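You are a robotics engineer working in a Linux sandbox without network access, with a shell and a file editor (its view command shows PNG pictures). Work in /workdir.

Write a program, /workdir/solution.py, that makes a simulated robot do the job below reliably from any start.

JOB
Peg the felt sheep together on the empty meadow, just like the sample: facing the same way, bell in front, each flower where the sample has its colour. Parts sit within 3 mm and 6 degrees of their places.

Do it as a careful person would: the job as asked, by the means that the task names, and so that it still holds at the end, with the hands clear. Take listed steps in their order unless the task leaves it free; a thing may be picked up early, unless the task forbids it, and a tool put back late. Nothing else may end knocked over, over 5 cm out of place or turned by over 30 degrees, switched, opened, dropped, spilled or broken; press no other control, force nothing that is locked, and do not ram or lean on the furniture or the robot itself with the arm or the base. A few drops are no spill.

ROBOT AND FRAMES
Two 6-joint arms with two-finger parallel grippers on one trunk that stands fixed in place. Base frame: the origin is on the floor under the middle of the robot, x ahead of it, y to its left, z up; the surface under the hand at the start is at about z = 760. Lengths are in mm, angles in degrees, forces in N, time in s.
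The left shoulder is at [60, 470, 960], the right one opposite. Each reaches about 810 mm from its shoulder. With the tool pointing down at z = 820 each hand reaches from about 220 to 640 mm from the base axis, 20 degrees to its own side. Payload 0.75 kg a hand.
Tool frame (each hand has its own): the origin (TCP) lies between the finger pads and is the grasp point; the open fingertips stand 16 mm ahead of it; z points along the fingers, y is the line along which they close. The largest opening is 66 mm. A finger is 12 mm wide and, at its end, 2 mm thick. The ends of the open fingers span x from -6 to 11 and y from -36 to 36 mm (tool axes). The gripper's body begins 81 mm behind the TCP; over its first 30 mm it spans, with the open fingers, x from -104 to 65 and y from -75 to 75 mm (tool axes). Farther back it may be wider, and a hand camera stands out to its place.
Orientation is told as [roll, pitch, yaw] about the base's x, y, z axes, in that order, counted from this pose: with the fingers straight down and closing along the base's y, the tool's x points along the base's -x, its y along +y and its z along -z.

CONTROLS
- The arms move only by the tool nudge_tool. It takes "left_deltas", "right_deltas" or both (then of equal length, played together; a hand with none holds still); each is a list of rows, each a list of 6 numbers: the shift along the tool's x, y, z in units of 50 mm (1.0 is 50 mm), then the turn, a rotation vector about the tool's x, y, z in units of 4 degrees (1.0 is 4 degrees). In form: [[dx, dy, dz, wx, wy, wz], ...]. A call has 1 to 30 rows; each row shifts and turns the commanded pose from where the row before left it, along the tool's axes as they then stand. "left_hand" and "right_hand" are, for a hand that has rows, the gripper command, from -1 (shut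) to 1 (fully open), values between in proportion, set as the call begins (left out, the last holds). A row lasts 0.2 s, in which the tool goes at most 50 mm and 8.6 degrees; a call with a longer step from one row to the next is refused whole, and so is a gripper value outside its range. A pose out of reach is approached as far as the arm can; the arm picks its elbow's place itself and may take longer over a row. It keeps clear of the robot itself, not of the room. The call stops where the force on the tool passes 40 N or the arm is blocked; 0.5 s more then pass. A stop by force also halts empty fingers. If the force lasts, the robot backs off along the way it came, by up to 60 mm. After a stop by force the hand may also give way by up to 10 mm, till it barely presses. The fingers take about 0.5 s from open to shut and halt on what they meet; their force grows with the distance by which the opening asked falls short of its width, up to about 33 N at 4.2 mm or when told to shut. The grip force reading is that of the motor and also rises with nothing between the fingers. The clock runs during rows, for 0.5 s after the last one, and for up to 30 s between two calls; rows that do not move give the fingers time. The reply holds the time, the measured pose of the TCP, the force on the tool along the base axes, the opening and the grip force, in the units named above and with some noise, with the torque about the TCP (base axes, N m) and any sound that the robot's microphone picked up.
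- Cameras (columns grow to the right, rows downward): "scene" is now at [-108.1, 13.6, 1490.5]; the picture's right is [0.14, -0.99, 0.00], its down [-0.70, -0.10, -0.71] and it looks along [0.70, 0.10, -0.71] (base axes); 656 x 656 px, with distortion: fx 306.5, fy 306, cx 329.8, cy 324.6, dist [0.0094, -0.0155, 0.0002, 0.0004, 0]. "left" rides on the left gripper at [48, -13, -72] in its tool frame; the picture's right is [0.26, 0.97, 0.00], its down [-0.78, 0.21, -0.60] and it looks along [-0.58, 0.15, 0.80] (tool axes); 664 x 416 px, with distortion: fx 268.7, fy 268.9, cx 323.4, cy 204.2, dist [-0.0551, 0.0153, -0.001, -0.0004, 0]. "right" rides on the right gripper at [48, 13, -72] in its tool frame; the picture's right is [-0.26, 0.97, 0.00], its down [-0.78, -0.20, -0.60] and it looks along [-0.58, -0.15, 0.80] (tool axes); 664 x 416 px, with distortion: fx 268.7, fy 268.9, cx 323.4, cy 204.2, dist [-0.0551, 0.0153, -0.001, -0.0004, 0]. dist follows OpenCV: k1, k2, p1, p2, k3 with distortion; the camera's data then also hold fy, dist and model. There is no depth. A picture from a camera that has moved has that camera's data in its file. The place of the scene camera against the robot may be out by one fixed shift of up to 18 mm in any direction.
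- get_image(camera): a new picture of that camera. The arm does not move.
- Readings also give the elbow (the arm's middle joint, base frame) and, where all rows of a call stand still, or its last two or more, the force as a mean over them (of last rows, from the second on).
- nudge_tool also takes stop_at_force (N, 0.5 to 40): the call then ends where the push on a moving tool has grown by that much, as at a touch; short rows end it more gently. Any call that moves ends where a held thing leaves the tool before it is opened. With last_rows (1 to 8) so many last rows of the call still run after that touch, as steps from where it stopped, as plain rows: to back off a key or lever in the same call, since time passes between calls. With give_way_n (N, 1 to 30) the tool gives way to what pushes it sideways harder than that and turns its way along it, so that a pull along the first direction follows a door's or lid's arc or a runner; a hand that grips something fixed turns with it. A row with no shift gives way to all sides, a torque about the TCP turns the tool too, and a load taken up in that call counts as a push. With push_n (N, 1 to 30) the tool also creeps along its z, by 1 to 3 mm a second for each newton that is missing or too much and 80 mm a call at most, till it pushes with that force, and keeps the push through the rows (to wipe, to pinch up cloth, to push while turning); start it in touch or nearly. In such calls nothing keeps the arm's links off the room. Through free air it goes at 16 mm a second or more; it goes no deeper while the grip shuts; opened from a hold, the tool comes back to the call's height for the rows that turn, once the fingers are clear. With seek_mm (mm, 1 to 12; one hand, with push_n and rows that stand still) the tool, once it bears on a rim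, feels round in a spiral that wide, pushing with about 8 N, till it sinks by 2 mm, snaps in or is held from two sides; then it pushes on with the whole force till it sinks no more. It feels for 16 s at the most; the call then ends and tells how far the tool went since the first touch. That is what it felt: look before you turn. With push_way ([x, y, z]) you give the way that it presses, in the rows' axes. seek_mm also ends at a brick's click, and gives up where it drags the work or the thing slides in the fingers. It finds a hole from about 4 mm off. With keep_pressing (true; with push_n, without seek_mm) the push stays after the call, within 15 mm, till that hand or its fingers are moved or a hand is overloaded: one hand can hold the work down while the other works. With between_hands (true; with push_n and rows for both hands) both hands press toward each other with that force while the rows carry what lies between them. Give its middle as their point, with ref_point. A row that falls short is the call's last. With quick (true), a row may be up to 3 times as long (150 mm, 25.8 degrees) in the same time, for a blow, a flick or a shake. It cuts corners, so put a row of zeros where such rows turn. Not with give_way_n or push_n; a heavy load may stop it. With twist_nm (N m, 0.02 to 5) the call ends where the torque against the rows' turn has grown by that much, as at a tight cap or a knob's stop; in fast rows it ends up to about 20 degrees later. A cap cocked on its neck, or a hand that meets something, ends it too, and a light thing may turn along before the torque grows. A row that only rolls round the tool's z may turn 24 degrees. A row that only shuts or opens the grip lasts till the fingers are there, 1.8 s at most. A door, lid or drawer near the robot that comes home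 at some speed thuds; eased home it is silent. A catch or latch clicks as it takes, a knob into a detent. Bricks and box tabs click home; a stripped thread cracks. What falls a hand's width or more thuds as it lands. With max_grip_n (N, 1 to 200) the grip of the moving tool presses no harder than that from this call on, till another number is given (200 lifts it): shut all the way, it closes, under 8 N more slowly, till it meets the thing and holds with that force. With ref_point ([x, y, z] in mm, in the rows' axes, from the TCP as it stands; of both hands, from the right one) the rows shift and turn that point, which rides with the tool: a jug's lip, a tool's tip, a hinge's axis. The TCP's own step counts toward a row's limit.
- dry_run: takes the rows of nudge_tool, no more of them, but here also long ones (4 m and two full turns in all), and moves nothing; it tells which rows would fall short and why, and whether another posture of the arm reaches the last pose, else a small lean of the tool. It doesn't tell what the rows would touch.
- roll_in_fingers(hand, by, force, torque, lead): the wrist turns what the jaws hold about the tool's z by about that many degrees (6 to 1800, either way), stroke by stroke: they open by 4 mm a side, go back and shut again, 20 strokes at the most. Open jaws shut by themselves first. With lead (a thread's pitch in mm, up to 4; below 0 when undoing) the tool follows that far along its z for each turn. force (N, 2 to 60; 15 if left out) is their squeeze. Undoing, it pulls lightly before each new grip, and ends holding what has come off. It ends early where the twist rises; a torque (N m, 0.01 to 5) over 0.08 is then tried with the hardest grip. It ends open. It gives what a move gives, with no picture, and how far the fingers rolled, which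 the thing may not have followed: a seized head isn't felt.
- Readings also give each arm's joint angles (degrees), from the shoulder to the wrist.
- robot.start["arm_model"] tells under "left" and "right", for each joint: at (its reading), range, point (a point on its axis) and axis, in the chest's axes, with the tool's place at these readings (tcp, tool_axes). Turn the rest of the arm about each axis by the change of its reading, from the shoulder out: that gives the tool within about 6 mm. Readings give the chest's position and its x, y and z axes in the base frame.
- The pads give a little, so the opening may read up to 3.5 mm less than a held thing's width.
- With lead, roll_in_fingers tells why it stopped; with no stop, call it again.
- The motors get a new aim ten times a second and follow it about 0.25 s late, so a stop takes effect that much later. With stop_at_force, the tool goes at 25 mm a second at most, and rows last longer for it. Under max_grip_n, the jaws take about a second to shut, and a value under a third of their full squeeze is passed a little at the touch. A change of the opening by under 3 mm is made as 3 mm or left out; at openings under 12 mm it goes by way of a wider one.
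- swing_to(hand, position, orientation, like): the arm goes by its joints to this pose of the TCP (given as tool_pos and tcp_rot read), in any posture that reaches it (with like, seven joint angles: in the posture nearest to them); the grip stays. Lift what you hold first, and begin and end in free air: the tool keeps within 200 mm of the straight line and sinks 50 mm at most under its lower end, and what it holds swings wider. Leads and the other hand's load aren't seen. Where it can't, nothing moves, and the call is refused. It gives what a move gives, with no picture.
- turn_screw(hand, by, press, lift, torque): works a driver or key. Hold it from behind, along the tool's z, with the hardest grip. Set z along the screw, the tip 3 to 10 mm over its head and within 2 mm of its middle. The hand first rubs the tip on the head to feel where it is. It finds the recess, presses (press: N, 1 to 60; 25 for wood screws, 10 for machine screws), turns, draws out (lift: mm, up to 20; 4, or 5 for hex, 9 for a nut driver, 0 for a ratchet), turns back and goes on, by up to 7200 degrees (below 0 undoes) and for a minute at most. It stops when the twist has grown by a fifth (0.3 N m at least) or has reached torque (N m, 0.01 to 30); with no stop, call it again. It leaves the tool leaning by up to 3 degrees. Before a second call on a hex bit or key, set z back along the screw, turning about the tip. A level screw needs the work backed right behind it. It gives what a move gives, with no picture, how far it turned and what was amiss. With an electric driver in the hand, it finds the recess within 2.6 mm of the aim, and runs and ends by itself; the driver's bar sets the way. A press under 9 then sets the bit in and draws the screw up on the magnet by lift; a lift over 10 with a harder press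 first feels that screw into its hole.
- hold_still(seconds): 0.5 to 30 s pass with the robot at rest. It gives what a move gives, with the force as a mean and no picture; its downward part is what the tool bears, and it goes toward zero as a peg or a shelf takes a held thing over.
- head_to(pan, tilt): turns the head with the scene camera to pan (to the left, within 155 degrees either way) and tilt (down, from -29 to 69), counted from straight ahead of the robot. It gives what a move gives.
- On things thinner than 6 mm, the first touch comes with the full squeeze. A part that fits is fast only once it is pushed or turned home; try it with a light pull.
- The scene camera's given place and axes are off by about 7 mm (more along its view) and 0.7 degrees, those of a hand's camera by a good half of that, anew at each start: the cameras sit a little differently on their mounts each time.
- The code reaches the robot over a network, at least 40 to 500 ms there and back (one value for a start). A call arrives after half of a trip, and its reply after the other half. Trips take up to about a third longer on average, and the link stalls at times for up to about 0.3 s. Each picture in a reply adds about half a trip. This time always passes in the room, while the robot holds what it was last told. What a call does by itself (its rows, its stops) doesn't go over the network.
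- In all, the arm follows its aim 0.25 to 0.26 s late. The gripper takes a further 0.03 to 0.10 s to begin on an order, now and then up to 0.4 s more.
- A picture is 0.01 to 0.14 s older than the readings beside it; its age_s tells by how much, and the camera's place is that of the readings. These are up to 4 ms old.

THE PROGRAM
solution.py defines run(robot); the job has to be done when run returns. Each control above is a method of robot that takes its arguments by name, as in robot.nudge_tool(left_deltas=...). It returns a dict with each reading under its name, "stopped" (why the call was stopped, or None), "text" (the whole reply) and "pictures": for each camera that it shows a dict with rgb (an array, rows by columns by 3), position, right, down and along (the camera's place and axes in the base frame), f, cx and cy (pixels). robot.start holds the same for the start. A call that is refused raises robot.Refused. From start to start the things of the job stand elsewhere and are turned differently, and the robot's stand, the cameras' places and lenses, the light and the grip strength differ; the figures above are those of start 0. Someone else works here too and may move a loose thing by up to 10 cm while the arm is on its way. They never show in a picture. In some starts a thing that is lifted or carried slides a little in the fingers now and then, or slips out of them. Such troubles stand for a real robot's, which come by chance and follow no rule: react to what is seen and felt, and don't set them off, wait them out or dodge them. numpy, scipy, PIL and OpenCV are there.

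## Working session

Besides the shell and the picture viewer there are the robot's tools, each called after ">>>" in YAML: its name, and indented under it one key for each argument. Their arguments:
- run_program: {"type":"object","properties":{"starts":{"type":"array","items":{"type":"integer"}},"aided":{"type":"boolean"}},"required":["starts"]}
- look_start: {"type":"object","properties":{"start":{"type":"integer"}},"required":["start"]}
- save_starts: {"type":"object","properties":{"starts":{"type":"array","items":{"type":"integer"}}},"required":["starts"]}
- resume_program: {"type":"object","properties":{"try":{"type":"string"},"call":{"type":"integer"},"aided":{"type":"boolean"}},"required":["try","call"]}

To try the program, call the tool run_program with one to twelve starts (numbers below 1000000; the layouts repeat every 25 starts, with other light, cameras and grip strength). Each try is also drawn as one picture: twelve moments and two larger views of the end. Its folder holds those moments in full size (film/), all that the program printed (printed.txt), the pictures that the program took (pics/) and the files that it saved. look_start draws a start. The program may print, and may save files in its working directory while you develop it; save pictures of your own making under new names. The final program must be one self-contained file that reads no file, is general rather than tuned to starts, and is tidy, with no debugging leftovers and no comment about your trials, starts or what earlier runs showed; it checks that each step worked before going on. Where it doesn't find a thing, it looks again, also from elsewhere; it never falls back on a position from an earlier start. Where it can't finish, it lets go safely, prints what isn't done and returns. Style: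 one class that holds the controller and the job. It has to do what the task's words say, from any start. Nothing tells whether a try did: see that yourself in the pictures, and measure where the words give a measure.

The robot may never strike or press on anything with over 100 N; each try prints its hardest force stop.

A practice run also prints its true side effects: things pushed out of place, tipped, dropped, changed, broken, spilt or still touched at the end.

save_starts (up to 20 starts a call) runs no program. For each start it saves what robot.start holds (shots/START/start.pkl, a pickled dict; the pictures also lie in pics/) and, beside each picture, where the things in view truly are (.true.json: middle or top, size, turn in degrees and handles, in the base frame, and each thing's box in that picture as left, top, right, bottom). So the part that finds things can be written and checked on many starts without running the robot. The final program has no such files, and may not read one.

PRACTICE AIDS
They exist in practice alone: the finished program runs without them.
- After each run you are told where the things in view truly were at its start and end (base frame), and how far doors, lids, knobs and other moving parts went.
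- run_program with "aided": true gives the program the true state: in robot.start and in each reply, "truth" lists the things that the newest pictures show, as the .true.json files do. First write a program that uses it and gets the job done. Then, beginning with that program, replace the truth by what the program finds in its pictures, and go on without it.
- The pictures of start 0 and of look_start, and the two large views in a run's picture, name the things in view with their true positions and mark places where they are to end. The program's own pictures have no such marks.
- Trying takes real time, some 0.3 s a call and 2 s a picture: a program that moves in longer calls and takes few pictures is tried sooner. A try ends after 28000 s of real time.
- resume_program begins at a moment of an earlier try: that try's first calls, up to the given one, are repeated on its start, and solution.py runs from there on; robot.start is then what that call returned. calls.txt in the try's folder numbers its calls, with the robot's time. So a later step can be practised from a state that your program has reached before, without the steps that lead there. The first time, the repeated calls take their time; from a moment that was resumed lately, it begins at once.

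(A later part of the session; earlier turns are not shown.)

```bash
cd /workdir && cat src/e_motion.py; cat dev/trace.py; cat dev/rep.py; cat dev/res.py
```

```text
# ---------------------------------------------------------------- the robot and its job

GRIP_FRAME = shift(3.1, 0.0, -0.7)
CAMERA_MOUNT = {"left": twist([45.4, -13, -71.5, -31.15, -23.97, 72.42]),
                "right": twist([45.4, 13, -71.5, -25.68, -33.37, 100.78])}
JOINT_SAG = np.array([0.0, -0.8, -0.45, 0.0, 0.0, 0.0])
JOINT_FRICTION = np.array([0.27, 0.8, 0.4, 0.12, 0.12, 0.15])
OFFSET_DOUBT = np.array([2.0, 0.7, 0.7, 2.5, 2.5, 2.5])
SURVEY_HEIGHT = 940.0
STANCES = [(0, 5, 0, 330, 140), (0, 35, 0, 260, 0), (40, 22, 30, 280, 0), (-40, 22, -30, 280, 0),
           (0, 15, 70, 310, 60), (0, 15, -70, 310, 60)]
CERTAIN, SURE, LIKELY, FAINT = 0.52, 0.43, 0.31, 0.2
CLEAR_MATCH = 0.68
RESTS_ON = {"body": ("leg",), "collar": ("body",), "head": ("collar", "body"), "ear": ("head",)}
MOST_LEAN, HOVER = 66.0, 35.0
OPEN_PLAY, RELEASE_PLAY = 11.0, 6.0
PICK_SPARE, REST_SPARE = 1.5, 5.0
PECKS = [(1.0, 5.0), (2.2, 5.0), (2.2, 7.0), (1.0, 6.0), (3.0, 6.0), (1.5, 8.0), (2.2, 6.0), (3.0, 8.0)]
SLANTS = np.array([twist((0, 0, 0, *angles)) for angles in sorted(itertools.product(range(-4, 5, 2), repeat=3), key=norm)])
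SUNK = 2.2
MOST_TRIES = 10
FINE_JOINTS = [1, 3, 4]
TRAVEL_HEIGHTS = (860.0, 900.0, 945.0, 990.0, 1040.0)
DODGES = np.array([[0, 0, 0, 0, 0, 0], [-8, -1, 0, 0, 0, 0], [0, -9, 16, 0, -7, 0], [-16, -7, 10, 0, -3, 0]], float)
CAMERA_TURNS = np.array([pointing(azimuth, lean, spin) for azimuth in range(0, 360, 15)
                         for lean in (2, 15, 28, 40, 52) for spin in (-80, -40, 0, 40, 80, 180)])


class Trouble(Exception):
    """A step did not work."""


class SheepBuilder:
    """The controller of the two arms and the job that they do."""

    def __init__(self, robot):
        self.robot = robot
        self.arms = {hand: arm_geometry(robot.start, hand) for hand in HANDS}
        self.ground, self.rack = Thing(part=None), Thing(part=None)
        self.stages, self.seats, self.loose, self.fixtures = [], [], [], []
        self.table, self.failures, self.misses = [], [], []
        self.last_spot = np.array([450.0, 0.0, TABLE])
        self.note(robot.start)
        for hand, arm in self.arms.items():
            arm.offsets, arm.mount, arm.holds = np.zeros(6), CAMERA_MOUNT[hand], None
            arm.sag = JOINT_SAG.copy()
            arm.aim = shift(*forward(arm, arm.joints + arm.sag)[2][:3, 3]) @ pointing(0, 0)

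    # ------------------------------------------------------------ the arms

    def note(self, reply):
        for hand, arm in self.arms.items():
            arm.joints = read_joints(arm, reply, hand)
            arm.opening = reply[hand + "_gripper_width"]
            if getattr(arm, "holds", None):
                arm.holds.pose = self.tool_at(hand) @ arm.holds.in_hand

    def tool_at(self, hand, joints=None):
        """Where the point between the fingers truly is at these readings."""
        arm = self.arms[hand]
        return forward(arm, (arm.joints if joints is None else joints) + arm.offsets)[2] @ GRIP_FRAME

    def joints_for(self, hand, poses):
        arm = self.arms[hand]
        return inverse(arm, poses @ inv(GRIP_FRAME)) - arm.offsets

    def strain(self, hand, poses, slack=0.0):
        """Grows as the arm nears a limit, a singular posture or the robot's base; infinite where it cannot go."""
        joints = self.joints_for(hand, poses)
        low, high = self.arms[hand].range.T
        room = np.minimum(joints - np.maximum(low + 6, [-99, -99, 24, -125, 10, -999]),
                          np.minimum(high - [6, 1.5, 6, 6, 6, 6], [99, 99, 150, 125, 999, 999]) - joints)
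        room = np.concatenate([room, base_gap(poses)[..., None]], -1)
        with np.errstate(invalid="ignore"):
            return np.where(np.all(room > -slack * np.array([1, 0.2, 3, 1, 1, 1, 1]), -1),
                            np.sum(ramp(room, np.array([20, 6, 20, 20, 20, 20, 15]), 0) ** 2, -1), np.inf)

    def limbs(self, hand, joints=None):
        """The gripper and the forearm as things."""
        arm = self.arms[hand]
        joints = arm.joints if joints is None else joints
        return [place(gripper(round(arm.opening * 2) / 2), self.tool_at(hand, joints)),
                place(FOREARM, forward(arm, joints + arm.offsets)[1])]

    def obstacles(self):
        """Points on everything that stands on the table."""
        return np.concatenate([np.zeros((0, 3))] + [cloud(thing) for thing in self.things])

    def other_arm(self, hand, rises=(0,)):
        """Points on the other arm and on what it holds, as if it stood higher by each of these rises."""
        held = self.arms[OTHER[hand]].holds
        points = np.concatenate([cloud(limb) for limb in self.limbs(OTHER[hand]) + [held] * bool(held)])
        return np.concatenate([points + [0, 0, rise] for rise in rises])

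    def room(self, hand, joints, points, enough=40.0):
        """How far the arm and what it holds stay from these points, the table and the robot's base."""
        limbs, held = self.limbs(hand, joints), self.arms[hand].holds
        if held:
            limbs.append(place(held.shape, limbs[0].pose @ held.in_hand))
        return min(base_gap(limbs[0].pose) + 20, *(
            min(clearance(limb.shape, limb.pose, points, enough), lowest(limb.shape, limb.pose) - TABLE) for limb in limbs))

    # ------------------------------------------------------------ moving

    def drive(self, hand, aims, pace=30.0):
        """Aim the joints at one set of angles after another."""
        if not np.isfinite(aims).all():
            raise Trouble(f"the {hand} arm cannot reach")
        arm = self.arms[hand]
        poses = [arm.aim]
        for goal in forward(arm, aims)[2]:
            step = difference(goal, poses[-1])
            count = int(max(norm(step[:3]) / pace, norm(step[3:]) / 7.5)) + 1
            poses += [blend(poses[-1], goal, (k + 1) / count) for k in range(count)]
        for first in range(0, len(poses) - 1, 30):
            stretch = poses[first:first + 31]
            rows = [(untwist(inv(a) @ b) / [50, 50, 50, 4, 4, 4]).tolist() for a, b in zip(stretch, stretch[1:])]
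            reply = self.robot.nudge_tool(**{hand + "_deltas": rows})
            self.note(reply)
            arm.aim, stop = stretch[-1], reply["stopped"] or "out of reach" * ("out of reach" in reply["text"])
            if stop:
                arm.sag = JOINT_SAG.copy()
                arm.aim = forward(arm, arm.joints + arm.sag)[2]
            if arm.holds and ("left the tool" in stop or arm.opening < 0.15 * arm.holds.width):
                self.last_spot, part, arm.holds = np.r_[arm.holds.pose[:2, 3], TABLE], arm.holds, None
                raise Trouble(f"the {part.kind} part slipped out of the fingers")
            if stop:
                raise Trouble(f"the {hand} arm was stopped: {stop}")

    def follow(self, hand, path, pace=30.0, free=True):
        """Lead the joints along a path.

        Each joint is aimed beyond its goal by what its sag and friction hold back, and is then left in the middle
        of its friction. In free air, what a joint falls short by corrects its sag."""
        arm = self.arms[hand]
        path = np.vstack([arm.joints, path])
        aims = list(path[1:] + arm.sag + senses(path) * JOINT_FRICTION)
        self.drive(hand, aims + aims[-1:] * 3 + [path[-1] + arm.sag], pace)
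        if free:
            gain = 0.6 if np.ptp(path, axis=0).max() > 3 else np.array([0.5, 0.5, 0.6, 0.3, 0.3, 0.3])
            arm.sag = np.clip(arm.sag + gain * np.clip(path[-1] - arm.joints, -0.8, 0.8), JOINT_SAG - 2, JOINT_SAG + 2)

    def straight(self, hand, goal, pace=6.0, free=True, within=np.inf):
        """Move the tool along a straight line at so many mm a row, again if it does not end within so many mm."""
        if not np.isfinite(self.strain(hand, goal, 4)):
            raise Trouble(f"the {hand} arm cannot reach")
        for _ in range(3):
            start = self.tool_at(hand)
            step = difference(goal, start)
            count = int(max(norm(step[:3]), 3 * norm(step[3:])) / pace) + 1
            poses = np.array([blend(start, goal, (k + 1) / count) for k in range(count)])
            self.follow(hand, self.joints_for(hand, poses), free=free)
            if norm((self.tool_at(hand) - goal)[:3, 3]) < within:
                break

    def lift(self, hand, goal, pace=6.0, free=True):
        """Go up to a pose or, where the arm cannot reach it, as high by the shoulder alone."""
        if np.isfinite(self.strain(hand, goal, 2)):
            return self.straight(hand, goal, pace, free)
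        arm, here = self.arms[hand], self.tool_at(hand)[:3, 3]
        angle = np.degrees((goal[2, 3] - here[2]) / norm((here - arm.shoulder)[:2]))
        self.follow(hand, np.linspace(arm.joints, arm.joints - [0, angle, 0, 0, 0, 0], 7)[1:], free=free)

    def fine_path(self, hand, point, targets):
        """Lead a point of the tool through nearby targets by the shoulder and the wrist alone.

        The other joints stay stuck in their friction, so they add no error."""
        path, joints, steps = [], self.arms[hand].joints, np.eye(6)[FINE_JOINTS]
        for target in targets:
            for _ in range(2):
                here, *moved = carry(self.tool_at(hand, joints + np.r_[np.zeros((1, 6)), 0.01 * steps]), [point])[:, 0]
                joints = joints + np.linalg.solve((moved - here).T / 0.01, target - here) @ steps
            path.append(joints)
        if np.abs(path - self.arms[hand].joints).max() > 12:
            raise Trouble(f"the {hand} arm cannot make a fine move here")

    def edge(self, hand, point, targets, free=True):
        self.follow(hand, self.fine_path(hand, point, targets), free=free)

    def routes(self, hand, goal):
        """Joint paths to a goal: straight if it is near, else over the work, ever higher and wider."""
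        arm = self.arms[hand]

        def chain(*stops):
            return np.vstack([np.linspace(a, b, int(np.max(np.abs(b - a) / [2.2, 2, 3, 5, 5, 7])) + 2)[1:]
                              for a, b in zip(stops, stops[1:]) if np.any(a != b)] or [stops[0]])

        if norm((self.tool_at(hand, goal) - self.tool_at(hand))[:3, 3]) < 90:
            yield chain(arm.joints, goal)
        for dodge, height in itertools.product(DODGES, TRAVEL_HEIGHTS):
            level = np.vstack([arm.joints + dodge, chain(arm.joints + dodge, goal + dodge)])
            reach = self.tool_at(hand, level)[:, :3, 3] - arm.shoulder
            rise = np.arcsin((height - arm.shoulder[2]) / norm(reach)) - np.arcsin(reach[:, 2] / norm(reach))
            high = level - np.outer(np.degrees(np.maximum(rise, 0)), [0, 1, 0, 0, 0, 0])
            yield np.vstack([chain(arm.joints, level[0], high[0])[:-1], high, chain(high[-1], level[-1], goal)])

    def free_route(self, hand, goal, points, give=0.0, margin=22.0):
        """The first route that keeps the margin, or less near its ends where those have less.

        If none does, the one that falls least short of it, by no more than the give."""
        ends, best = [self.arms[hand].joints, goal], None
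        rooms = [self.room(hand, end, points, margin) - 3 for end in ends]
        for path in self.routes(hand, goal):
            spots, short = self.tool_at(hand, path)[:, :3, 3], 0.0
            needed = np.min([room + 0.1 * norm(spots - self.tool_at(hand, end)[:3, 3])
                             for room, end in zip(rooms, ends)] + [np.full(len(path), margin)], 0)
            for joints, need in zip(path, needed):
                short = max(short, need - self.room(hand, joints, points, margin))
                if short > give:
                    break
            else:
                best, give = path, short
                if not short:
                    break
        return best

    def travel(self, hand, pose):
        """Go to a pose through free air; the other arm, if its hand is empty, makes way for that and for work below it."""
        if not np.isfinite(self.strain(hand, pose, 4)):
            raise Trouble(f"the {hand} arm cannot reach")
        goal, busy, path = self.joints_for(hand, pose), self.arms[OTHER[hand]].holds, None
        if busy or self.room(hand, goal, self.other_arm(hand, (0, 30, 60))) > 35:
            path = self.free_route(hand, goal, np.r_[self.obstacles(), self.other_arm(hand)], 2.0)
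        if path is None and not busy:
            self.park(OTHER[hand])
            path = self.free_route(hand, goal, self.obstacles(), 10.0)
        if path is None:
            raise Trouble(f"the {hand} arm has no free way")
        self.follow(hand, path, 45.0)

    def park(self, hand):
        side = 1 if hand == "left" else -1
        goal = self.joints_for(hand, shift(330, 350 * side, 1030) @ pointing(-25 * side, 10))
        if np.abs(goal - self.arms[hand].joints).max() > 4:
            self.follow(hand, self.free_route(hand, goal, np.r_[self.obstacles(), self.other_arm(hand)], np.inf), 45.0)

    def grip(self, hand, opening, **options):
        """Open or shut the fingers with the arm at rest."""
        options[hand + "_hand"] = float(np.clip(2 * opening / FULL_OPEN - 1, -1, 1))
        self.note(self.robot.nudge_tool(**{hand + "_deltas": [[0.0] * 6] * 3}, **options))

    # ------------------------------------------------------------ looking

    def look(self, hand):
        view = make_view(self.robot.get_image(camera=hand)["pictures"][hand], np.eye(4))
        view.hand, view.joints, view.others = hand, self.arms[hand].joints, self.limbs(OTHER[hand])
        view.own = self.limbs(hand)[0].shape[:4]
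        return self.aimed(view)

    def aimed(self, view):
        """Give a view its camera's pose and the fingers that block it, as the arm is now known."""
        tool = self.tool_at(view.hand, view.joints)
        view.pose, view.fingers = tool @ self.arms[view.hand].mount, [place(view.own, tool)] + view.others
        return view

    def viewpoint(self, hand, sights, distance, penalty, seen=()):
        """A pose from which the hand's camera has a clear view of these points, if there is one.

        The penalty rates the direction from the points to the camera; the seen things do not count as in the way."""
        arm, target = self.arms[hand], np.mean(sights, 0)
        poses, costs = [], []
        for angle, farther in itertools.product((14, 32, 48), (1.0, 1.25, 1.55, 2.0, 2.6)):
            back = CAMERA_TURNS[:, :3, :3] @ turn("y", -angle)[:3, 2] * -1
            pose = CAMERA_TURNS.copy()
            pose[:, :3, 3] = target + back * distance * farther - pose[:, :3, :3] @ arm.mount[:3, 3]
            effort = np.abs(np.nan_to_num(self.joints_for(hand, pose)) - arm.joints)[:, 3:].sum(1) / 500
            poses.append(pose)
            costs.append(self.strain(hand, pose) + penalty(back) + 1.5 * (farther - 1) + effort)
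        poses, costs = np.concatenate(poses), np.concatenate(costs)
        costs[lowest(gripper(FULL_OPEN), poses) < TABLE + 40] = np.inf
        points, other, swept = self.obstacles(), self.other_arm(hand), self.other_arm(hand, (-25, 0, 25))
        screens = [thing for thing in self.things if thing not in seen] + self.limbs(OTHER[hand])
        best, blocked = (None, np.inf), 0
        for k in np.argsort(costs)[:1200]:
            if costs[k] >= best[1] or blocked > 25:
                break
            joints, eye = self.joints_for(hand, poses[k]), carry(poses[k], arm.mount[:3, 3])
            if self.room(hand, joints, swept, 30) >= 30 and self.room(hand, joints, points, 20) >= 20:
                cost = costs[k] + 4 * hidden(eye, sights, screens + [place(gripper(FULL_OPEN)[:4], poses[k])]).mean()
                if cost < best[1] and self.free_route(hand, joints, np.r_[points, other]) is not None:
                    best = (poses[k], cost)
                blocked += cost < best[1]
        return best[0]
import time,traceback
NOTES=open('notes.txt','w')
def say(*a): print(*a,file=NOTES,flush=True)
def lean(P): return angle_between(P[:3,2],np.array(DOWN))
def hook(name,after=None,before=None):
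    old=getattr(SheepBuilder,name)
    def new(b,*a,**k):
        if before: before(b,*a)
        r=old(b,*a,**k)
        if after: after(b,r,*a)
        return r
    setattr(SheepBuilder,name,new)
def _look(b,v,hand): v.index=sum(t.startswith('pic') for t,_ in b.robot.log)-1;b.lastview=v
hook('look',_look)
def T_(b): return f"[t{b.robot.last['t']:.0f} c{len(b.robot.log)}]"
def keep(b):
    r=b.robot;b.robot=None;lv=b.__dict__.pop('lastview',None);s=dumps(b);b.robot=r;b.lastview=lv
    r.states.append((len(r.log),s))
def _adv(b,seat): keep(b);b.robot.save();say(T_(b),'SEAT',seat.kind,b.seats.index(seat),'try',seat.tries)
hook('advance',before=_adv)
hook('pick',before=lambda b,w:say(T_(b),' pick',w.part.kind,w.hand,f'lean {lean(w.pose):.0f}/{lean(w.part.pose@w.pose):.0f} w {w.width:.1f} cost {w.cost:.1f}','rest' if w.detours else '',w.part.pose[:3,3].round()),after=lambda b,r,w:r or say('  moved'))
_rec=recognise
def recognise(views,shape,poses,scene,*a,**k):
    r=_rec(views,shape,poses,scene,*a,**k);recognise.last=r;return r
_spot=SheepBuilder.spot
def spot(b,view,part,*a):
    p=part.pose
    r=_spot(b,view,part,*a)
    f=recognise.last
    if f.rating: say(f'  spot r {f.rating:.2f} m {f.match:.2f} n {f.count}',difference(f.pose,p).round(1));snap(b.robot,'spot '+part.kind,[view],[f],b.scene_round(p[:3,3],part),(p@part.pivot)[:3,3])
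    return r
SheepBuilder.spot=spot
def _fa0(b,view,part): b.fa=part.pose
def _fa(b,r,view,part): say(f'  again {part.kind} r {part.rating:.2f} upset {part.upset} tilt {angle_between(part.pose[:3,2],np.array(UP)):.0f}',difference(part.pose,b.fa).round(1),'true',truth_of(b,part.kind));snap(b.robot,'again '+part.kind,[view],[part],b.scene_round(part.pose[:3,3],part),(part.pose@part.pivot)[:3,3])
hook('find_again',_fa,_fa0)
hook('inspect',before=lambda b,p:say(T_(b),' INSPECT',p.kind,round(p.rating,2),p.upset,p.pose[:3,3].round()))
def _grip(b,r,hand,opening):
    if opening==0: say(T_(b),'  grip',b.arms[hand].opening,b.robot.last[hand+'_grip_force'],'F',b.robot.last[hand+'_force'],'q',b.arms[hand].joints.round())
    elif abs(b.arms[hand].opening-min(opening,66))>2: say('  open',opening,b.arms[hand].opening)
hook('grip',_grip)
def _hold0(b,hand,views): b.h0=b.arms[hand].holds.in_hand
def _hold(b,r,hand,views):
    if len(views)>1: return
    p=b.arms[hand].holds;say('  hold',untwist(inv(p.pivot)@inv(b.h0)@p.in_hand@p.pivot).round(1),b.arms[hand].opening);snap(b.robot,'hold '+p.kind,[b.lastview],[p],[],(p.pose@p.pivot)[:3,3])
hook('check_hold',_hold,_hold0)
hook('held_way',lambda b,w,*a:say(f'  onward {w.cost:.1f}',hasattr(w,'land') and (untwist(w.rest.pose).round(),bool(w.rest.seat))))
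def _meas0(b,hand,seat,part,*a): b.m0=(seat_pose(seat),getattr(part,'in_hand',None));b.cur=(seat,part)
def truth_of(b,kind): return [(t['centre'],t['yaw'],t['tilt']) for t in (b.robot.truth or []) if kind in t['name']]
def _meas(b,r,hand,seat,part,*a):
    views=fit0.views
    held=b.arms[hand].holds;rel=untwist(inv(seat_pose(seat)@shift(*seat.tip)@shift(z=seat.depth*bool(held)))@part.pose@shift(*seat.tip))
    say(T_(b),f'  meas w {fit0.whole:.2f} m {part.match:.2f} n {part.count} seat',difference(seat_pose(seat),b.m0[0]).round(1),*(['hand',untwist(inv(part.pivot)@inv(b.m0[1])@part.in_hand@part.pivot).round(1)] if held else []),'rel',rel.round(1),*([f'apart {angle_between(*[v.pose[:3,3]-mouth(seat) for v in views[1:]]):.0f}'] if len(views)>2 else []))
    snap(b.robot,('meas ' if held else 'left ')+part.kind,views,[seat.base.part,part]+[t for t in b.group_of(seat) if t is not seat.base.part and t is not part],[],mouth(seat,8))
hook('measure',_meas,_meas0)
def _edge(b,r,hand,point,targets,*a):
    say('   edge',(carry(b.tool_at(hand),point)-targets[-1]).round(1),'dz',round(targets[-1][2]-targets[0][2],1),'F',b.robot.last[hand+'_force'])
hook('edge',_edge)
hook('press',lambda b,r,hand,seat,*a:say('   PRESS',seat.kind,np.round(a,1),b.tip_offset(hand,seat).round(1),'F',b.robot.last[hand+'_force'],'sag',b.arms[hand].sag.round(1)))
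hook('insert',lambda b,r,hand,seat,sym:say('  DONE',seat.kind,np.round(seat_error(seat,b.cur[1].pose),1),f'm {b.cur[1].match:.2f}'))
hook('viewpoint',lambda b,r,*a:r is None and say('  NOVIEW'))
hook('sink',lambda b,r,h,s,*a:say('   SINK',np.round(a,1),b.tip_offset(h,s).round(1),r))
def _d0(b,*a): b.t0=time.time()
hook('detours',lambda b,r,*a:say(f'  detours {len(r.rests)} best {r.values.min(initial=99):.1f} in {time.time()-b.t0:.0f}s'),_d0)
_fit0=fit
def fit(views,things,others=(),searches=(8,4,2.5,2),rig=None,focus=None):
    _fit0(views,things,others,searches,rig,focus)
    if searches==(14,8,4): fit0.whole=things[0].match;fit0.views=views
fit0=Record(whole=0,views=[])
hook('let_go',before=lambda b:say(T_(b),'LETGO',{h:(a.opening,bool(a.holds)) for h,a in b.arms.items()}))
def _stock(b,views,*a):
    say(T_(b),'STOCK',''.join('#' if s.part else '.' for s in b.seats),[(p.kind,round(getattr(p,'rating',0),2)) for p in b.loose if getattr(p,'rating',0)<.5],'missing',[k for k in KINDS if b.wanted(k)>0]);b.robot.save()
hook('take_stock',_stock)
_ti=Trouble.__init__
def _tinit(s,*a): _ti(s,*a);say('TROUBLE',*a,'@',' '.join(f.name for f in traceback.extract_stack()[-14:-1] if f.name not in ('new','run','work','build','attempt')))
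Trouble.__init__=_tinit
class Quit(BaseException): pass
LIMIT=3
def _att(b,*a):
    if sum(s.tries for s in b.seats)-sum(bool(s.part) for s in b.seats)>LIMIT+4: raise Quit
hook('attempt',before=_att)
_run=run;_print=print
def run(robot):
    global print
    R=Logged(robot);t0=time.time()
    import sys
    def print(*a,**k):
        if k: return _print(*a,**k)
        if sys.exc_info()[0] not in (None,Trouble): _print(traceback.format_exc(),file=NOTES)
        _print(*a,file=NOTES,flush=True)
    try: _run(R)
    except Quit: say('QUIT')
    except Exception: say(traceback.format_exc())
    finally: say('END',R.last['t'],time.time()-t0);R.save()
exec(open('/workdir/dev/lib.py').read())
class Replay:
    Refused=RuntimeError
    def __init__(s,run,call):
        s.L=load(run);s.k=call;P=iter(shots(run));s.P={k:next(P) for k,(t,r) in enumerate(s.L) if t.startswith('pic')}
    def nudge_tool(s,**k):
        t,r=s.L[s.k]
        if t!='nudge_tool': raise EOFError(f'desync at {s.k}')
        s.k+=1;return r
    def get_image(s,camera):
        while s.k not in s.P: s.k+=1
        t,h,p,r=s.P[s.k];s.k+=1
        if h!=camera: raise EOFError(f'desync pic at {s.k}')
        return {'pictures':{h:p}}
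def state(run,call):
    b=loads(dict(pickle.load(open(f'/workdir/runs/{run}/states.pkl','rb')))[call]);b.robot=Replay(run,call);return b
def views_of(b,run,a,z):
    """views of the pictures taken between two calls"""
    L=load(run);P=iter(shots(run));out=[];keep=b.robot
    for k,(t,r) in enumerate(L):
        if t.startswith('pic'):
            tag,h,p,last=next(P)
            if a<=k<z and h!='scene':
                b.note(last);b.robot=Record(get_image=lambda camera:{'pictures':{h:p}});out.append(b.look(h))
    b.robot=keep;return out
def calls(run): return [c for c,_ in pickle.load(open(f'/workdir/runs/{run}/states.pkl','rb'))]
_state=state
def state(run,call):
    b=_state(run,call);b.__dict__.setdefault('misses',[]);return b
def restore(robot,run,call):
    b=loads(dict(pickle.load(open(f'/workdir/runs/{run}/states.pkl','rb')))[call]);b.robot=R=Logged(robot);R.last={'t':0};b.note(R.nudge_tool(left_deltas=[[0.]*6]));return b
def true(b,word,near=None):
    T=[t for t in b.robot.truth or [] if word in t['name']]
    if near is not None: T=sorted(T,key=lambda t:norm(t['centre']-near))[:1]
    return [(t['centre'],t['yaw'],t['tilt']) for t in T]
def extra(r): return [l for l in r['text'].split('\n') if not l.startswith(('left_','right_','chest','head','t:'))]
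```

```bash
cd /workdir && cat src/c_vision.py
```

```text
# ---------------------------------------------------------------- pictures

def given_camera(picture):
    pose = shift(*picture["position"])
    pose[:3, :3] = Rotation.from_matrix(np.c_[picture["right"], picture["down"], picture["along"]]).as_matrix()
    return pose


def make_view(picture, pose):
    """A picture with its camera's pose, colour-balanced on the table's wood."""
    rgb = cv2.GaussianBlur(picture["rgb"].astype(np.float32), (0, 0), 0.6)
    sample = rgb[::4, ::4].reshape(-1, 3)
    red, green, blue = sample.T + 1
    wood = (red > 70) & (red > 1.05 * green) & (red < 1.45 * green) & (green > 1.05 * blue) & (green < 1.5 * blue)
    if wood.sum() > 200:
        bright = sample[wood][green[wood] >= np.percentile(green[wood], 40)]
        rgb *= WOOD_COLOUR / np.median(bright, 0)
    lens = np.array([[picture["f"], 0, picture["cx"]], [0, picture.get("fy", picture["f"]), picture["cy"]], [0, 0, 1]])
    return Record(rgb=rgb, pose=pose, lens=lens, dist=np.array(picture.get("dist", np.zeros(5)), float),
                  size=np.array(rgb.shape[1::-1]), maps={}, fingers=[])


def to_pixels(view, local):
    """Pixels of points given in the camera's axes; far outside for what the lens cannot see."""
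    x, y = np.moveaxis(local[..., :2] / np.maximum(local[..., 2:], 1.0), -1, 0)
    k1, k2, p1, p2, k3 = view.dist
    r2 = np.minimum(x * x + y * y, 2.5)
    gain = 1 + r2 * (k1 + r2 * (k2 + r2 * k3))
    bent = np.stack([x * gain + 2 * p1 * x * y + p2 * (r2 + 2 * x * x),
                     y * gain + 2 * p2 * x * y + p1 * (r2 + 2 * y * y)], -1)
    return bent * view.lens[[0, 1], [0, 1]] + view.lens[:2, 2]


def project(view, points):
    return to_pixels(view, carry(inv(view.pose), points))


def rays(view, pixels):
    flat = cv2.undistortPointsIter(np.asarray(pixels, float).reshape(-1, 1, 2), view.lens, view.dist,
                                   None, None, (3, 20, 1e-6)).reshape(-1, 2)
    ways = np.c_[flat, np.ones(len(flat))] @ view.pose[:3, :3].T
    return ways / norm(ways)[:, None]


def on_level(view, pixels, height):
    """Where the rays through these pixels meet a level plane."""
    ways, eye = rays(view, pixels), view.pose[:3, 3]
    return eye + ways * ((height - eye[2]) / np.minimum(ways[:, 2], -1e-3))[:, None]


def in_picture(view, pixels, margin=0.0):
    return np.all((pixels >= margin) & (pixels <= view.size - 1 - margin), -1)


def sample(image, pixels):
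    pixels = pixels.astype(np.float32)
    return cv2.remap(image, pixels[..., 0], pixels[..., 1], cv2.INTER_LINEAR, borderMode=cv2.BORDER_REPLICATE)


def stuff_map(view, stuff):
    """How much each pixel looks like this stuff, from 0 to 255."""
    if stuff not in view.maps:
        red, green, blue = cv2.split(view.rgb)
        total = red + green + blue + 20
        colours = Record(light=(total - 20) / 3, warm=(red - blue) / total, rosy=(red - green) / total,
                         lime=(green - blue) / total)
        view.maps[stuff] = np.round(255 * LOOKS[stuff](colours)).astype(np.uint8)
    return view.maps[stuff]


def likeness(view, stuff, pixels):
    """How much these pixels look like this stuff, from 0 to 1."""
    return sample(stuff_map(view, stuff), pixels) / np.float32(255)


def dark(light, zero, one):
    return ramp(np.log(light + 5), np.log(zero + 5), np.log(one + 5))


def darker_than_around(light, size):
    around = cv2.morphologyEx(light, cv2.MORPH_CLOSE, np.ones((size, size), np.uint8))
    return (light + 4) / (around + 4)


WOOD_COLOUR = np.array([200.0, 160.0, 130.0], np.float32)
LOOKS = {
    "finger": lambda c: dark(c.light, 150, 45),
    "black": lambda c: dark(c.light, 170, 35) * ramp(np.hypot(c.rosy - 0.04, c.lime - 0.03), 0.16, 0.05),
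    "wool": lambda c: ramp(c.light, 50, 130) * ramp(np.abs(c.warm - 0.02), 0.15, 0.04) * ramp(np.abs(c.rosy - 0.02), 0.11, 0.05),
    "white": lambda c: dark(c.light, 50, 150) * ramp(np.hypot(c.rosy - 0.03, c.lime - 0.03), 0.13, 0.04),
    "grass": lambda c: ramp(c.rosy, 0.0, -0.1) * ramp(c.lime, 0.05, 0.12) * ramp(c.light, 30, 60),
    "not grass": lambda c: 1 - LOOKS["grass"](c),
    "red": lambda c: ramp(c.rosy, 0.16, 0.3) * ramp(np.abs(c.lime), 0.13, 0.08),
    "gold": lambda c: ramp(c.lime, 0.1, 0.19) * ramp(c.rosy, -0.02, 0.03),
    "peg": lambda c: ramp(c.lime, 0.05, 0.105) * ramp(c.rosy, 0.02, 0.06) * ramp(c.light, 20, 40),
    "skin": lambda c: ramp(c.rosy - 1.5 * c.lime, 0.02, 0.09) * ramp(c.light, 60, 110) * ramp(c.rosy, 0.26, 0.2) * ramp(c.warm, 0.0, 0.04),
    "pit": lambda c: ramp(darker_than_around(c.light, 25), 0.85, 0.35),
    "stem": lambda c: dark(c.light, 130, 35) * ramp(c.rosy, 0.03, -0.04) * ramp(c.lime, 0.0, 0.06),
    "yellow": lambda c: ramp(c.lime, 0.14, 0.26) * ramp(c.rosy, 0.19, 0.13) * ramp(c.rosy, -0.06, -0.02),
    "orange": lambda c: ramp(c.lime, 0.09, 0.14) * ramp(c.rosy, 0.16, 0.23),
    "pink": lambda c: ramp(c.lime, 0.01, -0.05) * ramp(c.rosy, 0.1, 0.17),
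    "blue": lambda c: ramp(c.warm, -0.04, -0.17) * ramp(c.light, 30, 55),
}


# ---------------------------------------------------------------- fitting shapes to pictures

LEVEL_DOUBT, USUAL_DOUBT, FALLEN_DOUBT = (5, 5, 0.01, 0.01, 0.01, 8), (5, 5, 1.5, 2, 2, 12), (5, 5, 4, 12, 12, 12)
FOCUS_WIDTH = 20.0


def hit_depths(eye, ways, pose, piece):
    """How far each ray goes before it enters a convex piece; infinite where it misses."""
    eye, ways = carry(inv(pose), eye), ways @ pose[:3, :3]
    depths = np.full(len(ways), np.inf)
    ahead = ways @ (piece.centre - eye)
    near = np.flatnonzero(np.sum((piece.centre - eye) ** 2) - ahead ** 2 < piece.radius ** 2)
    if len(near):
        slope = ways[near] @ piece.planes[:, :3].T
        cross = -(piece.planes[:, :3] @ eye + piece.planes[:, 3]) / np.where(np.abs(slope) < 1e-9, 1e-9, slope)
        enter = np.where(slope < 0, cross, 0.0).max(1)
        leave = np.where(slope >= 0, cross, np.inf).min(1)
        depths[near] = np.where(enter < leave, enter, np.inf)
    return depths


def hidden(eye, points, scene):
    """Which of these points something in the scene hides from the eye."""
    depth = norm(points - eye)
    ways = (points - eye) / depth[:, None]
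    result = np.zeros(len(points), bool)
    for thing in scene:
        for piece in thing.shape:
            if piece.solid:
                result |= hit_depths(eye, ways, thing.pose, piece) < depth - 1.5
    return result


def outline(view, thing, scene, spacing=2.5):
    """Points on the outlines of a thing's pieces which nothing in the scene hides."""
    eye = view.pose[:3, 3]
    found = []
    for index, piece in enumerate(thing.shape):
        points = carry(thing.pose, piece.points)
        local = carry(inv(view.pose), points)
        if piece.stuff is None or local[:, 2].min() < 15:
            continue
        if piece.facing is not None and angle_between(thing.pose[:3, :3] @ piece.facing, eye - points[0]) > 76:
            continue
        pixels = to_pixels(view, local)
        ring = cv2.convexHull(pixels.astype(np.float32), returnPoints=False)[:, 0]
        side = np.roll(pixels[ring], -1, 0) - pixels[ring]
        ends = np.cumsum(norm(side))
        count = int(np.clip(ends[-1] / spacing, 10, 120))
        at = (np.arange(count) + 0.5) * ends[-1] / count
        k = np.searchsorted(ends, at)
        share = ((ends[k] - at) / norm(side)[k])[:, None]
        normals = side[k, ::-1] * [1, -1] / norm(side)[k, None]
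        width = np.ptp(pixels[ring] @ normals.T, axis=0)
        found.append(np.c_[points[ring[k]] * share + points[np.roll(ring, -1)[k]] * (1 - share),
                           normals, width, np.full(count, index)])
    found = np.concatenate(found + [np.zeros((0, 7))])
    pixels = project(view, found[:, :3])
    keep = in_picture(view, pixels, 4) & (found[:, 2] > thing.floor)
    found, pixels = found[keep], pixels[keep]
    points, normals, owner = found[:, :3], found[:, 3:5], found[:, 6].astype(int)
    stuff = np.array([piece.stuff or "" for piece in thing.shape])[owner]
    keep = np.ones(len(points), bool)
    if len(points):
        ways = rays(view, np.r_[pixels - normals, pixels + 2 * normals])
        depth = np.tile(norm(points - eye), 2)
        behind, beyond = np.full(len(points), np.inf), np.full(len(points), "", object)
        for other in scene:
            for index, piece in enumerate(other.shape):
                if piece.solid:
                    hits = hit_depths(eye, ways, other.pose, piece)
                    if other is thing:
                        hits[np.tile(owner == index, 2)] = np.inf
                        hits[np.tile([p.facing is not None and p.on == index for p in thing.shape], 1)[
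                            np.tile(owner, 2)]] = np.inf
                    keep &= ~np.any((hits < depth - 1.5).reshape(2, -1), 0)
                    closer = hits[len(points):] < behind
                    behind[closer], beyond[closer] = hits[len(points):][closer], piece.like
        keep &= beyond != stuff
    return Record(points=points[keep], pixels=pixels[keep], normals=normals[keep], width=found[keep, 5],
                  owner=owner[keep], stuff=stuff[keep])


def find_edges(view, line, search):
    """For each outline point: how far out the picture's edge lies, and how clear it is.

    Wool takes on the colour of what is round it, so any change of colour may be its edge."""
    steps = np.arange(-search - 4, search + 4.01, 0.5)
    spots = line.pixels[:, None] + steps[None, :, None] * line.normals[:, None]
    alike = np.zeros(spots.shape[:2])
    for stuff in set(line.stuff):
        alike[line.stuff == stuff] = likeness(view, stuff, spots[line.stuff == stuff])
    colours, at = sample(view.rgb, spots), np.arange(8, len(steps) - 8)
    clear, contrast = (sum(values[:, at - k] - values[:, at + k] for k in range(1, 6)) / 5 for values in (alike, colours))
    woolly = line.stuff == "wool"
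    clear[woolly] = np.maximum(clear[woolly], 0.3 * ramp(norm(contrast[woolly]), 15, 80))
    best = np.argmax(clear * (1 - 0.4 * (steps[at] / search) ** 2), 1)
    rows = np.arange(len(best))
    colours = colours[rows[:, None], at[best, None] + np.arange(-5, 6)]
    inner, outer = colours[:, :2].mean(1), colours[:, -2:].mean(1)
    inside = np.einsum("nkc,nc->nk", colours - outer[:, None], inner - outer) / (
        np.sum((inner - outer) ** 2, 1)[:, None] + 1)
    offset = steps[at[best]] + 0.5 * np.clip(inside, -0.1, 1.1).sum(1) - 2.75
    return offset, ramp(clear[rows, best], 0.08, 0.3) * ramp(norm(inner - outer), 8, 25)


def motion_rows(view, line, frame):
    """How far the outline points move outward in the picture per mm and degree of this frame."""
    local = carry(inv(view.pose), line.points)
    pull = np.c_[line.normals, -np.sum(line.normals * local[:, :2], 1) / local[:, 2]]
    pull = pull * (view.lens[0, 0] / local[:, 2:]) @ view.pose[:3, :3].T @ frame[:3, :3]
    return np.c_[pull, np.radians(np.cross(carry(inv(frame), line.points), pull))]


def fit(views, things, others=(), searches=(8, 4, 2.5, 2), rig=None, focus=None):
    """Move the things, each within its doubt, till their outlines lie on the pictures' edges.

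    A rig moves the views too: it has a doubt for each of its numbers, and gives the views' poses from them.
    With a focus, outlines count the less, the farther from that point they are.
    Each thing is left with its count of outline points and its match: the share of them that was found."""
    doubts = np.concatenate([thing.doubt for thing in things] + ([rig.doubt] if rig else []))
    begin = [thing.pose for thing in things]
    pivots = [thing.pose @ thing.pivot for thing in things]
    state, own = np.zeros(len(doubts)), 6 * len(things)
    if rig:
        nudged = [rig.poses(0.01 * step) for step in np.eye(len(rig.doubt))]
        levers = [np.array([untwist(inv(pose) @ moved[v]) for moved in nudged]).T / 0.01
                  for v, pose in enumerate(rig.poses(state[own:]))]
    for search in searches:
        rows, notes = [np.zeros((0, len(state)))], [np.zeros((0, 4))]
        for v, view in enumerate(views):
            scene = list(things) + list(others) + list(view.fingers)
            for t, thing in enumerate(things):
                line = outline(view, thing, scene)
                if len(line.points):
                    block = np.zeros((len(line.points), len(state)))
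                    block[:, 6 * t:6 * t + 6] = motion_rows(view, line, pivots[t] @ twist(state[6 * t:6 * t + 6]))
                    if rig:
                        block[:, own:] = -motion_rows(view, line, view.pose) @ levers[v]
                    nearness = ramp(norm(line.points - view.pose[:3, 3]), 160, 70)
                    trust = np.array([piece.trust for piece in thing.shape])[line.owner] ** (1 + nearness)
                    if focus is not None:
                        trust /= 1 + (norm(line.points - focus) / FOCUS_WIDTH) ** 2
                    rows.append(block)
                    notes.append(np.stack([*find_edges(view, line, search), trust, np.full(len(block), t)], 1))
        rows = np.concatenate(rows)
        offsets, clear, trust, owners = np.concatenate(notes).T
        step = np.zeros(len(state))
        for slack in np.geomspace(search, max(search / 4, 0.7), 5):
            weight = clear * trust / (1 + ((offsets - rows @ step) / slack) ** 2 * np.minimum(trust, 1)) ** 2
            normal = rows.T @ (rows * weight[:, None]) + np.diag(doubts ** -2.0)
            step = np.linalg.solve(normal, rows.T @ (weight * offsets) - state / doubts ** 2)
        state += step
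        for t, thing in enumerate(things):
            thing.pose = pivots[t] @ twist(state[6 * t:6 * t + 6]) @ inv(pivots[t]) @ begin[t]
        if rig:
            rig.state = state[own:]
            for view, pose in zip(views, rig.poses(rig.state)):
                view.pose = pose
    found = np.minimum(2 * clear, 1) * (np.abs(offsets - rows @ step) * np.sqrt(np.minimum(trust, 1)) < 1.3)
    for t, thing in enumerate(things):
        thing.count = int(np.sum(owners == t))
        thing.match = float(found[owners == t].sum() / max(thing.count, 1))


def loose_rig(views, centre, doubt):
    """A rig in which each view but the first may shift, and turn about a centre."""
    begin = [view.pose for view in views]
    return Record(doubt=np.tile(doubt, len(views) - 1), poses=lambda state: begin[:1] + [
        shift(*centre) @ twist(six) @ shift(*-centre) @ pose for six, pose in zip(state.reshape(-1, 6), begin[1:])])


def track(views, shape, pose, centre, scene):
    """The shape fitted, with its own views, from this pose or, if that matches poorly, from beside it."""
    tries = []
    for step in np.r_[np.zeros((1, 3)), ring(9, count=6)]:
        thing = place(shape, shift(*step) @ pose, (4, 4, 3, 1, 1, 2))
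        thing.pivot, thing.views = shift(*carry(inv(pose), centre)), [Record(**vars(view)) for view in views]
        fit(thing.views, [thing], scene, (14, 8, 4), loose_rig(thing.views, centre, (3, 3, 3, 0.4, 0.4, 0.4)))
        tries.append(thing)
        if tries[0].match > 0.7:
            break
    return max(tries, key=lambda thing: thing.match + 0.1 * (thing is tries[0]))


def slide(view, thing, scene, reach):
    """The shift in the picture, up to reach pixels, that best puts a thing's outline on its edges, and its score."""
    line = outline(view, thing, scene)
    if len(line.points) < 8:
        return np.zeros(2), 0.0
    steps = np.arange(-reach, reach + 0.1, 1.0 if reach < 12 else 1.5)
    shifts = np.stack(np.meshgrid(steps, steps), -1).reshape(-1, 2)
    weight = np.sqrt([thing.shape[index].trust for index in line.owner])
    across = line.normals * np.clip(line.width / 3, 0.8, 1.8)[:, None]
    score = np.zeros(len(shifts))
    for stuff in set(line.stuff):
        mine = line.stuff == stuff
        inner, outer = (likeness(view, stuff, (line.pixels + way * across)[mine] + shifts[:, None]) for way in (-1, 1))
        score += (inner - outer) @ weight[mine] / (weight.sum() + 10)
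    best = np.argmax(score * (1 - 0.25 * (norm(shifts) / reach) ** 2))
    return shifts[best], score[best]


def search(view, thing, poses, reach, scene=()):
    """Try a thing at these poses, each slid level by up to reach mm; the slid poses with their scores."""
    tried = []
    for pose in poses:
        trial = place(thing.shape, pose, floor=thing.floor)
        middle = (pose @ thing.pivot)[:3, 3]
        pixels = reach * view.lens[0, 0] / norm(middle - view.pose[:3, 3])
        step, score = slide(view, trial, [trial, *scene, *view.fingers], np.clip(pixels, 2, 40))
        moved = on_level(view, project(view, [middle]) + step, middle[2])[0] - middle
        tried.append(Record(pose=shift(*moved) @ pose, score=score))
    return tried


def green_patches(view):
    """Rough poses of the green patches that may be a meadow, the most like an empty one first."""
    mask = cv2.morphologyEx((stuff_map(view, "grass") > 100).astype(np.uint8), cv2.MORPH_CLOSE, np.ones((3, 3)))
    count, labels = cv2.connectedComponents(mask)
    patches = []
    for label in range(1, count):
        pixels = np.argwhere(labels == label)[:, ::-1]
        if len(pixels) > 40:
            spots = on_level(view, pixels, TABLE + MEADOW_TOP)[:, :2]
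            squares, axes = np.linalg.eigh(np.cov(spots.T))
            fill = min(len(pixels) / (cv2.contourArea(cv2.convexHull(pixels)) + 1), 1)
            middle = spots.mean(0)
            if 120 < middle[0] < 900 and abs(middle[1]) < 600:
                patches.append(Record(pose=shift(*middle, TABLE) @ turn("z", heading(axes[:, 1])),
                                      misfit=norm(2 * np.sqrt(np.abs(squares)) - [52, 70]) + 60 * (1 - fill)))
    return sorted(patches, key=lambda patch: patch.misfit)


def unblocked(view):
    """A map of the pixels that the robot does not cover."""
    if "unblocked" not in view.maps:
        grid = np.stack(np.meshgrid(np.arange(4, view.size[0], 8), np.arange(4, view.size[1], 8)), -1)
        ways, eye = rays(view, grid), view.pose[:3, 3]
        free = ~hidden(eye, eye + 900 * ways, view.fingers).reshape(grid.shape[:2])
        view.maps["unblocked"] = cv2.resize(cv2.erode(free.astype(np.uint8), np.ones((3, 3))), tuple(view.size))
    return view.maps["unblocked"]


def sight(view, points):
    """How well a view shows these points: the more, the nearer they are; zero where it does not."""
    pixels = project(view, points)
    free = sample(unblocked(view), pixels.reshape(-1, pixels.shape[-2], 2)).reshape(pixels.shape[:-1])
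    return free * in_picture(view, pixels, 3) * np.minimum(300 / norm(points - view.pose[:3, 3]), 2) ** 2


def vote(views, stuff, points):
    """How well the views agree that this stuff is at each of these points."""
    votes, weights = 0.0, 0.15
    for view in views:
        weight = sight(view, points)
        votes = votes + weight * np.sqrt(likeness(view, stuff, project(view, points)))
        weights = weights + weight
    return (votes / weights) ** 2


def spots_of(views, stuff, height, radius, credit=lambda spots: 1, step=2.5):
    """Places on a level where the views agree on a blob of this stuff, the clearest first."""
    grid = np.stack(np.broadcast_arrays(np.arange(140, 880, step)[:, None], np.arange(-450, 450, step), height), -1)
    votes = vote(views, stuff, grid)
    blobs = ndimage.gaussian_filter(votes, 0.65 * radius / step) - ndimage.gaussian_filter(votes, 1.8 * radius / step)
    peaks = (blobs == ndimage.maximum_filter(blobs, int(2 * radius / step) | 1)) & (blobs > 0.03)
    return grid[peaks][np.argsort(-blobs[peaks] * credit(grid[peaks]) ** 4)]


def best_views(views, point, scene, count=5):
    """The views that show the place round a point best."""
    points = point + np.r_[np.zeros((1, 3)), ring(18, count=4)]
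    worth = [np.mean(sight(view, points) * (1 - 0.9 * hidden(view.pose[:3, 3], points, scene))) for view in views]
    return [views[k] for k in np.argsort(worth)[::-1][:count] if worth[k] > 0.12]


def rate(views, thing, scene):
    """How well a fitted thing explains the pictures, from 0 to 1."""
    contrast = [slide(view, thing, [thing, *scene, *view.fingers], 1)[1] for view in views]
    return float(np.sqrt(thing.match * max(np.mean(contrast), 0)))


def recognise(views, shape, poses, scene, floor=-np.inf, doubt=USUAL_DOUBT, reach=8):
    """The shape fitted from the likeliest of these poses, with its rating."""
    tries = []
    if views:
        tried = [search(view, place(shape, None, floor=floor), poses, reach, scene) for view in views[:3]]
        for trials in sorted(zip(*tried), key=lambda trials: -sum(trial.score for trial in trials))[:3]:
            thing = place(shape, max(trials, key=lambda trial: trial.score).pose, doubt, floor)
            fit(views, [thing], scene, (7, 4, 2.5, 2))
            thing.rating = rate(views, thing, scene)
            tries.append(thing)
    return max(tries, key=lambda thing: thing.rating, default=Record(rating=0.0))
```

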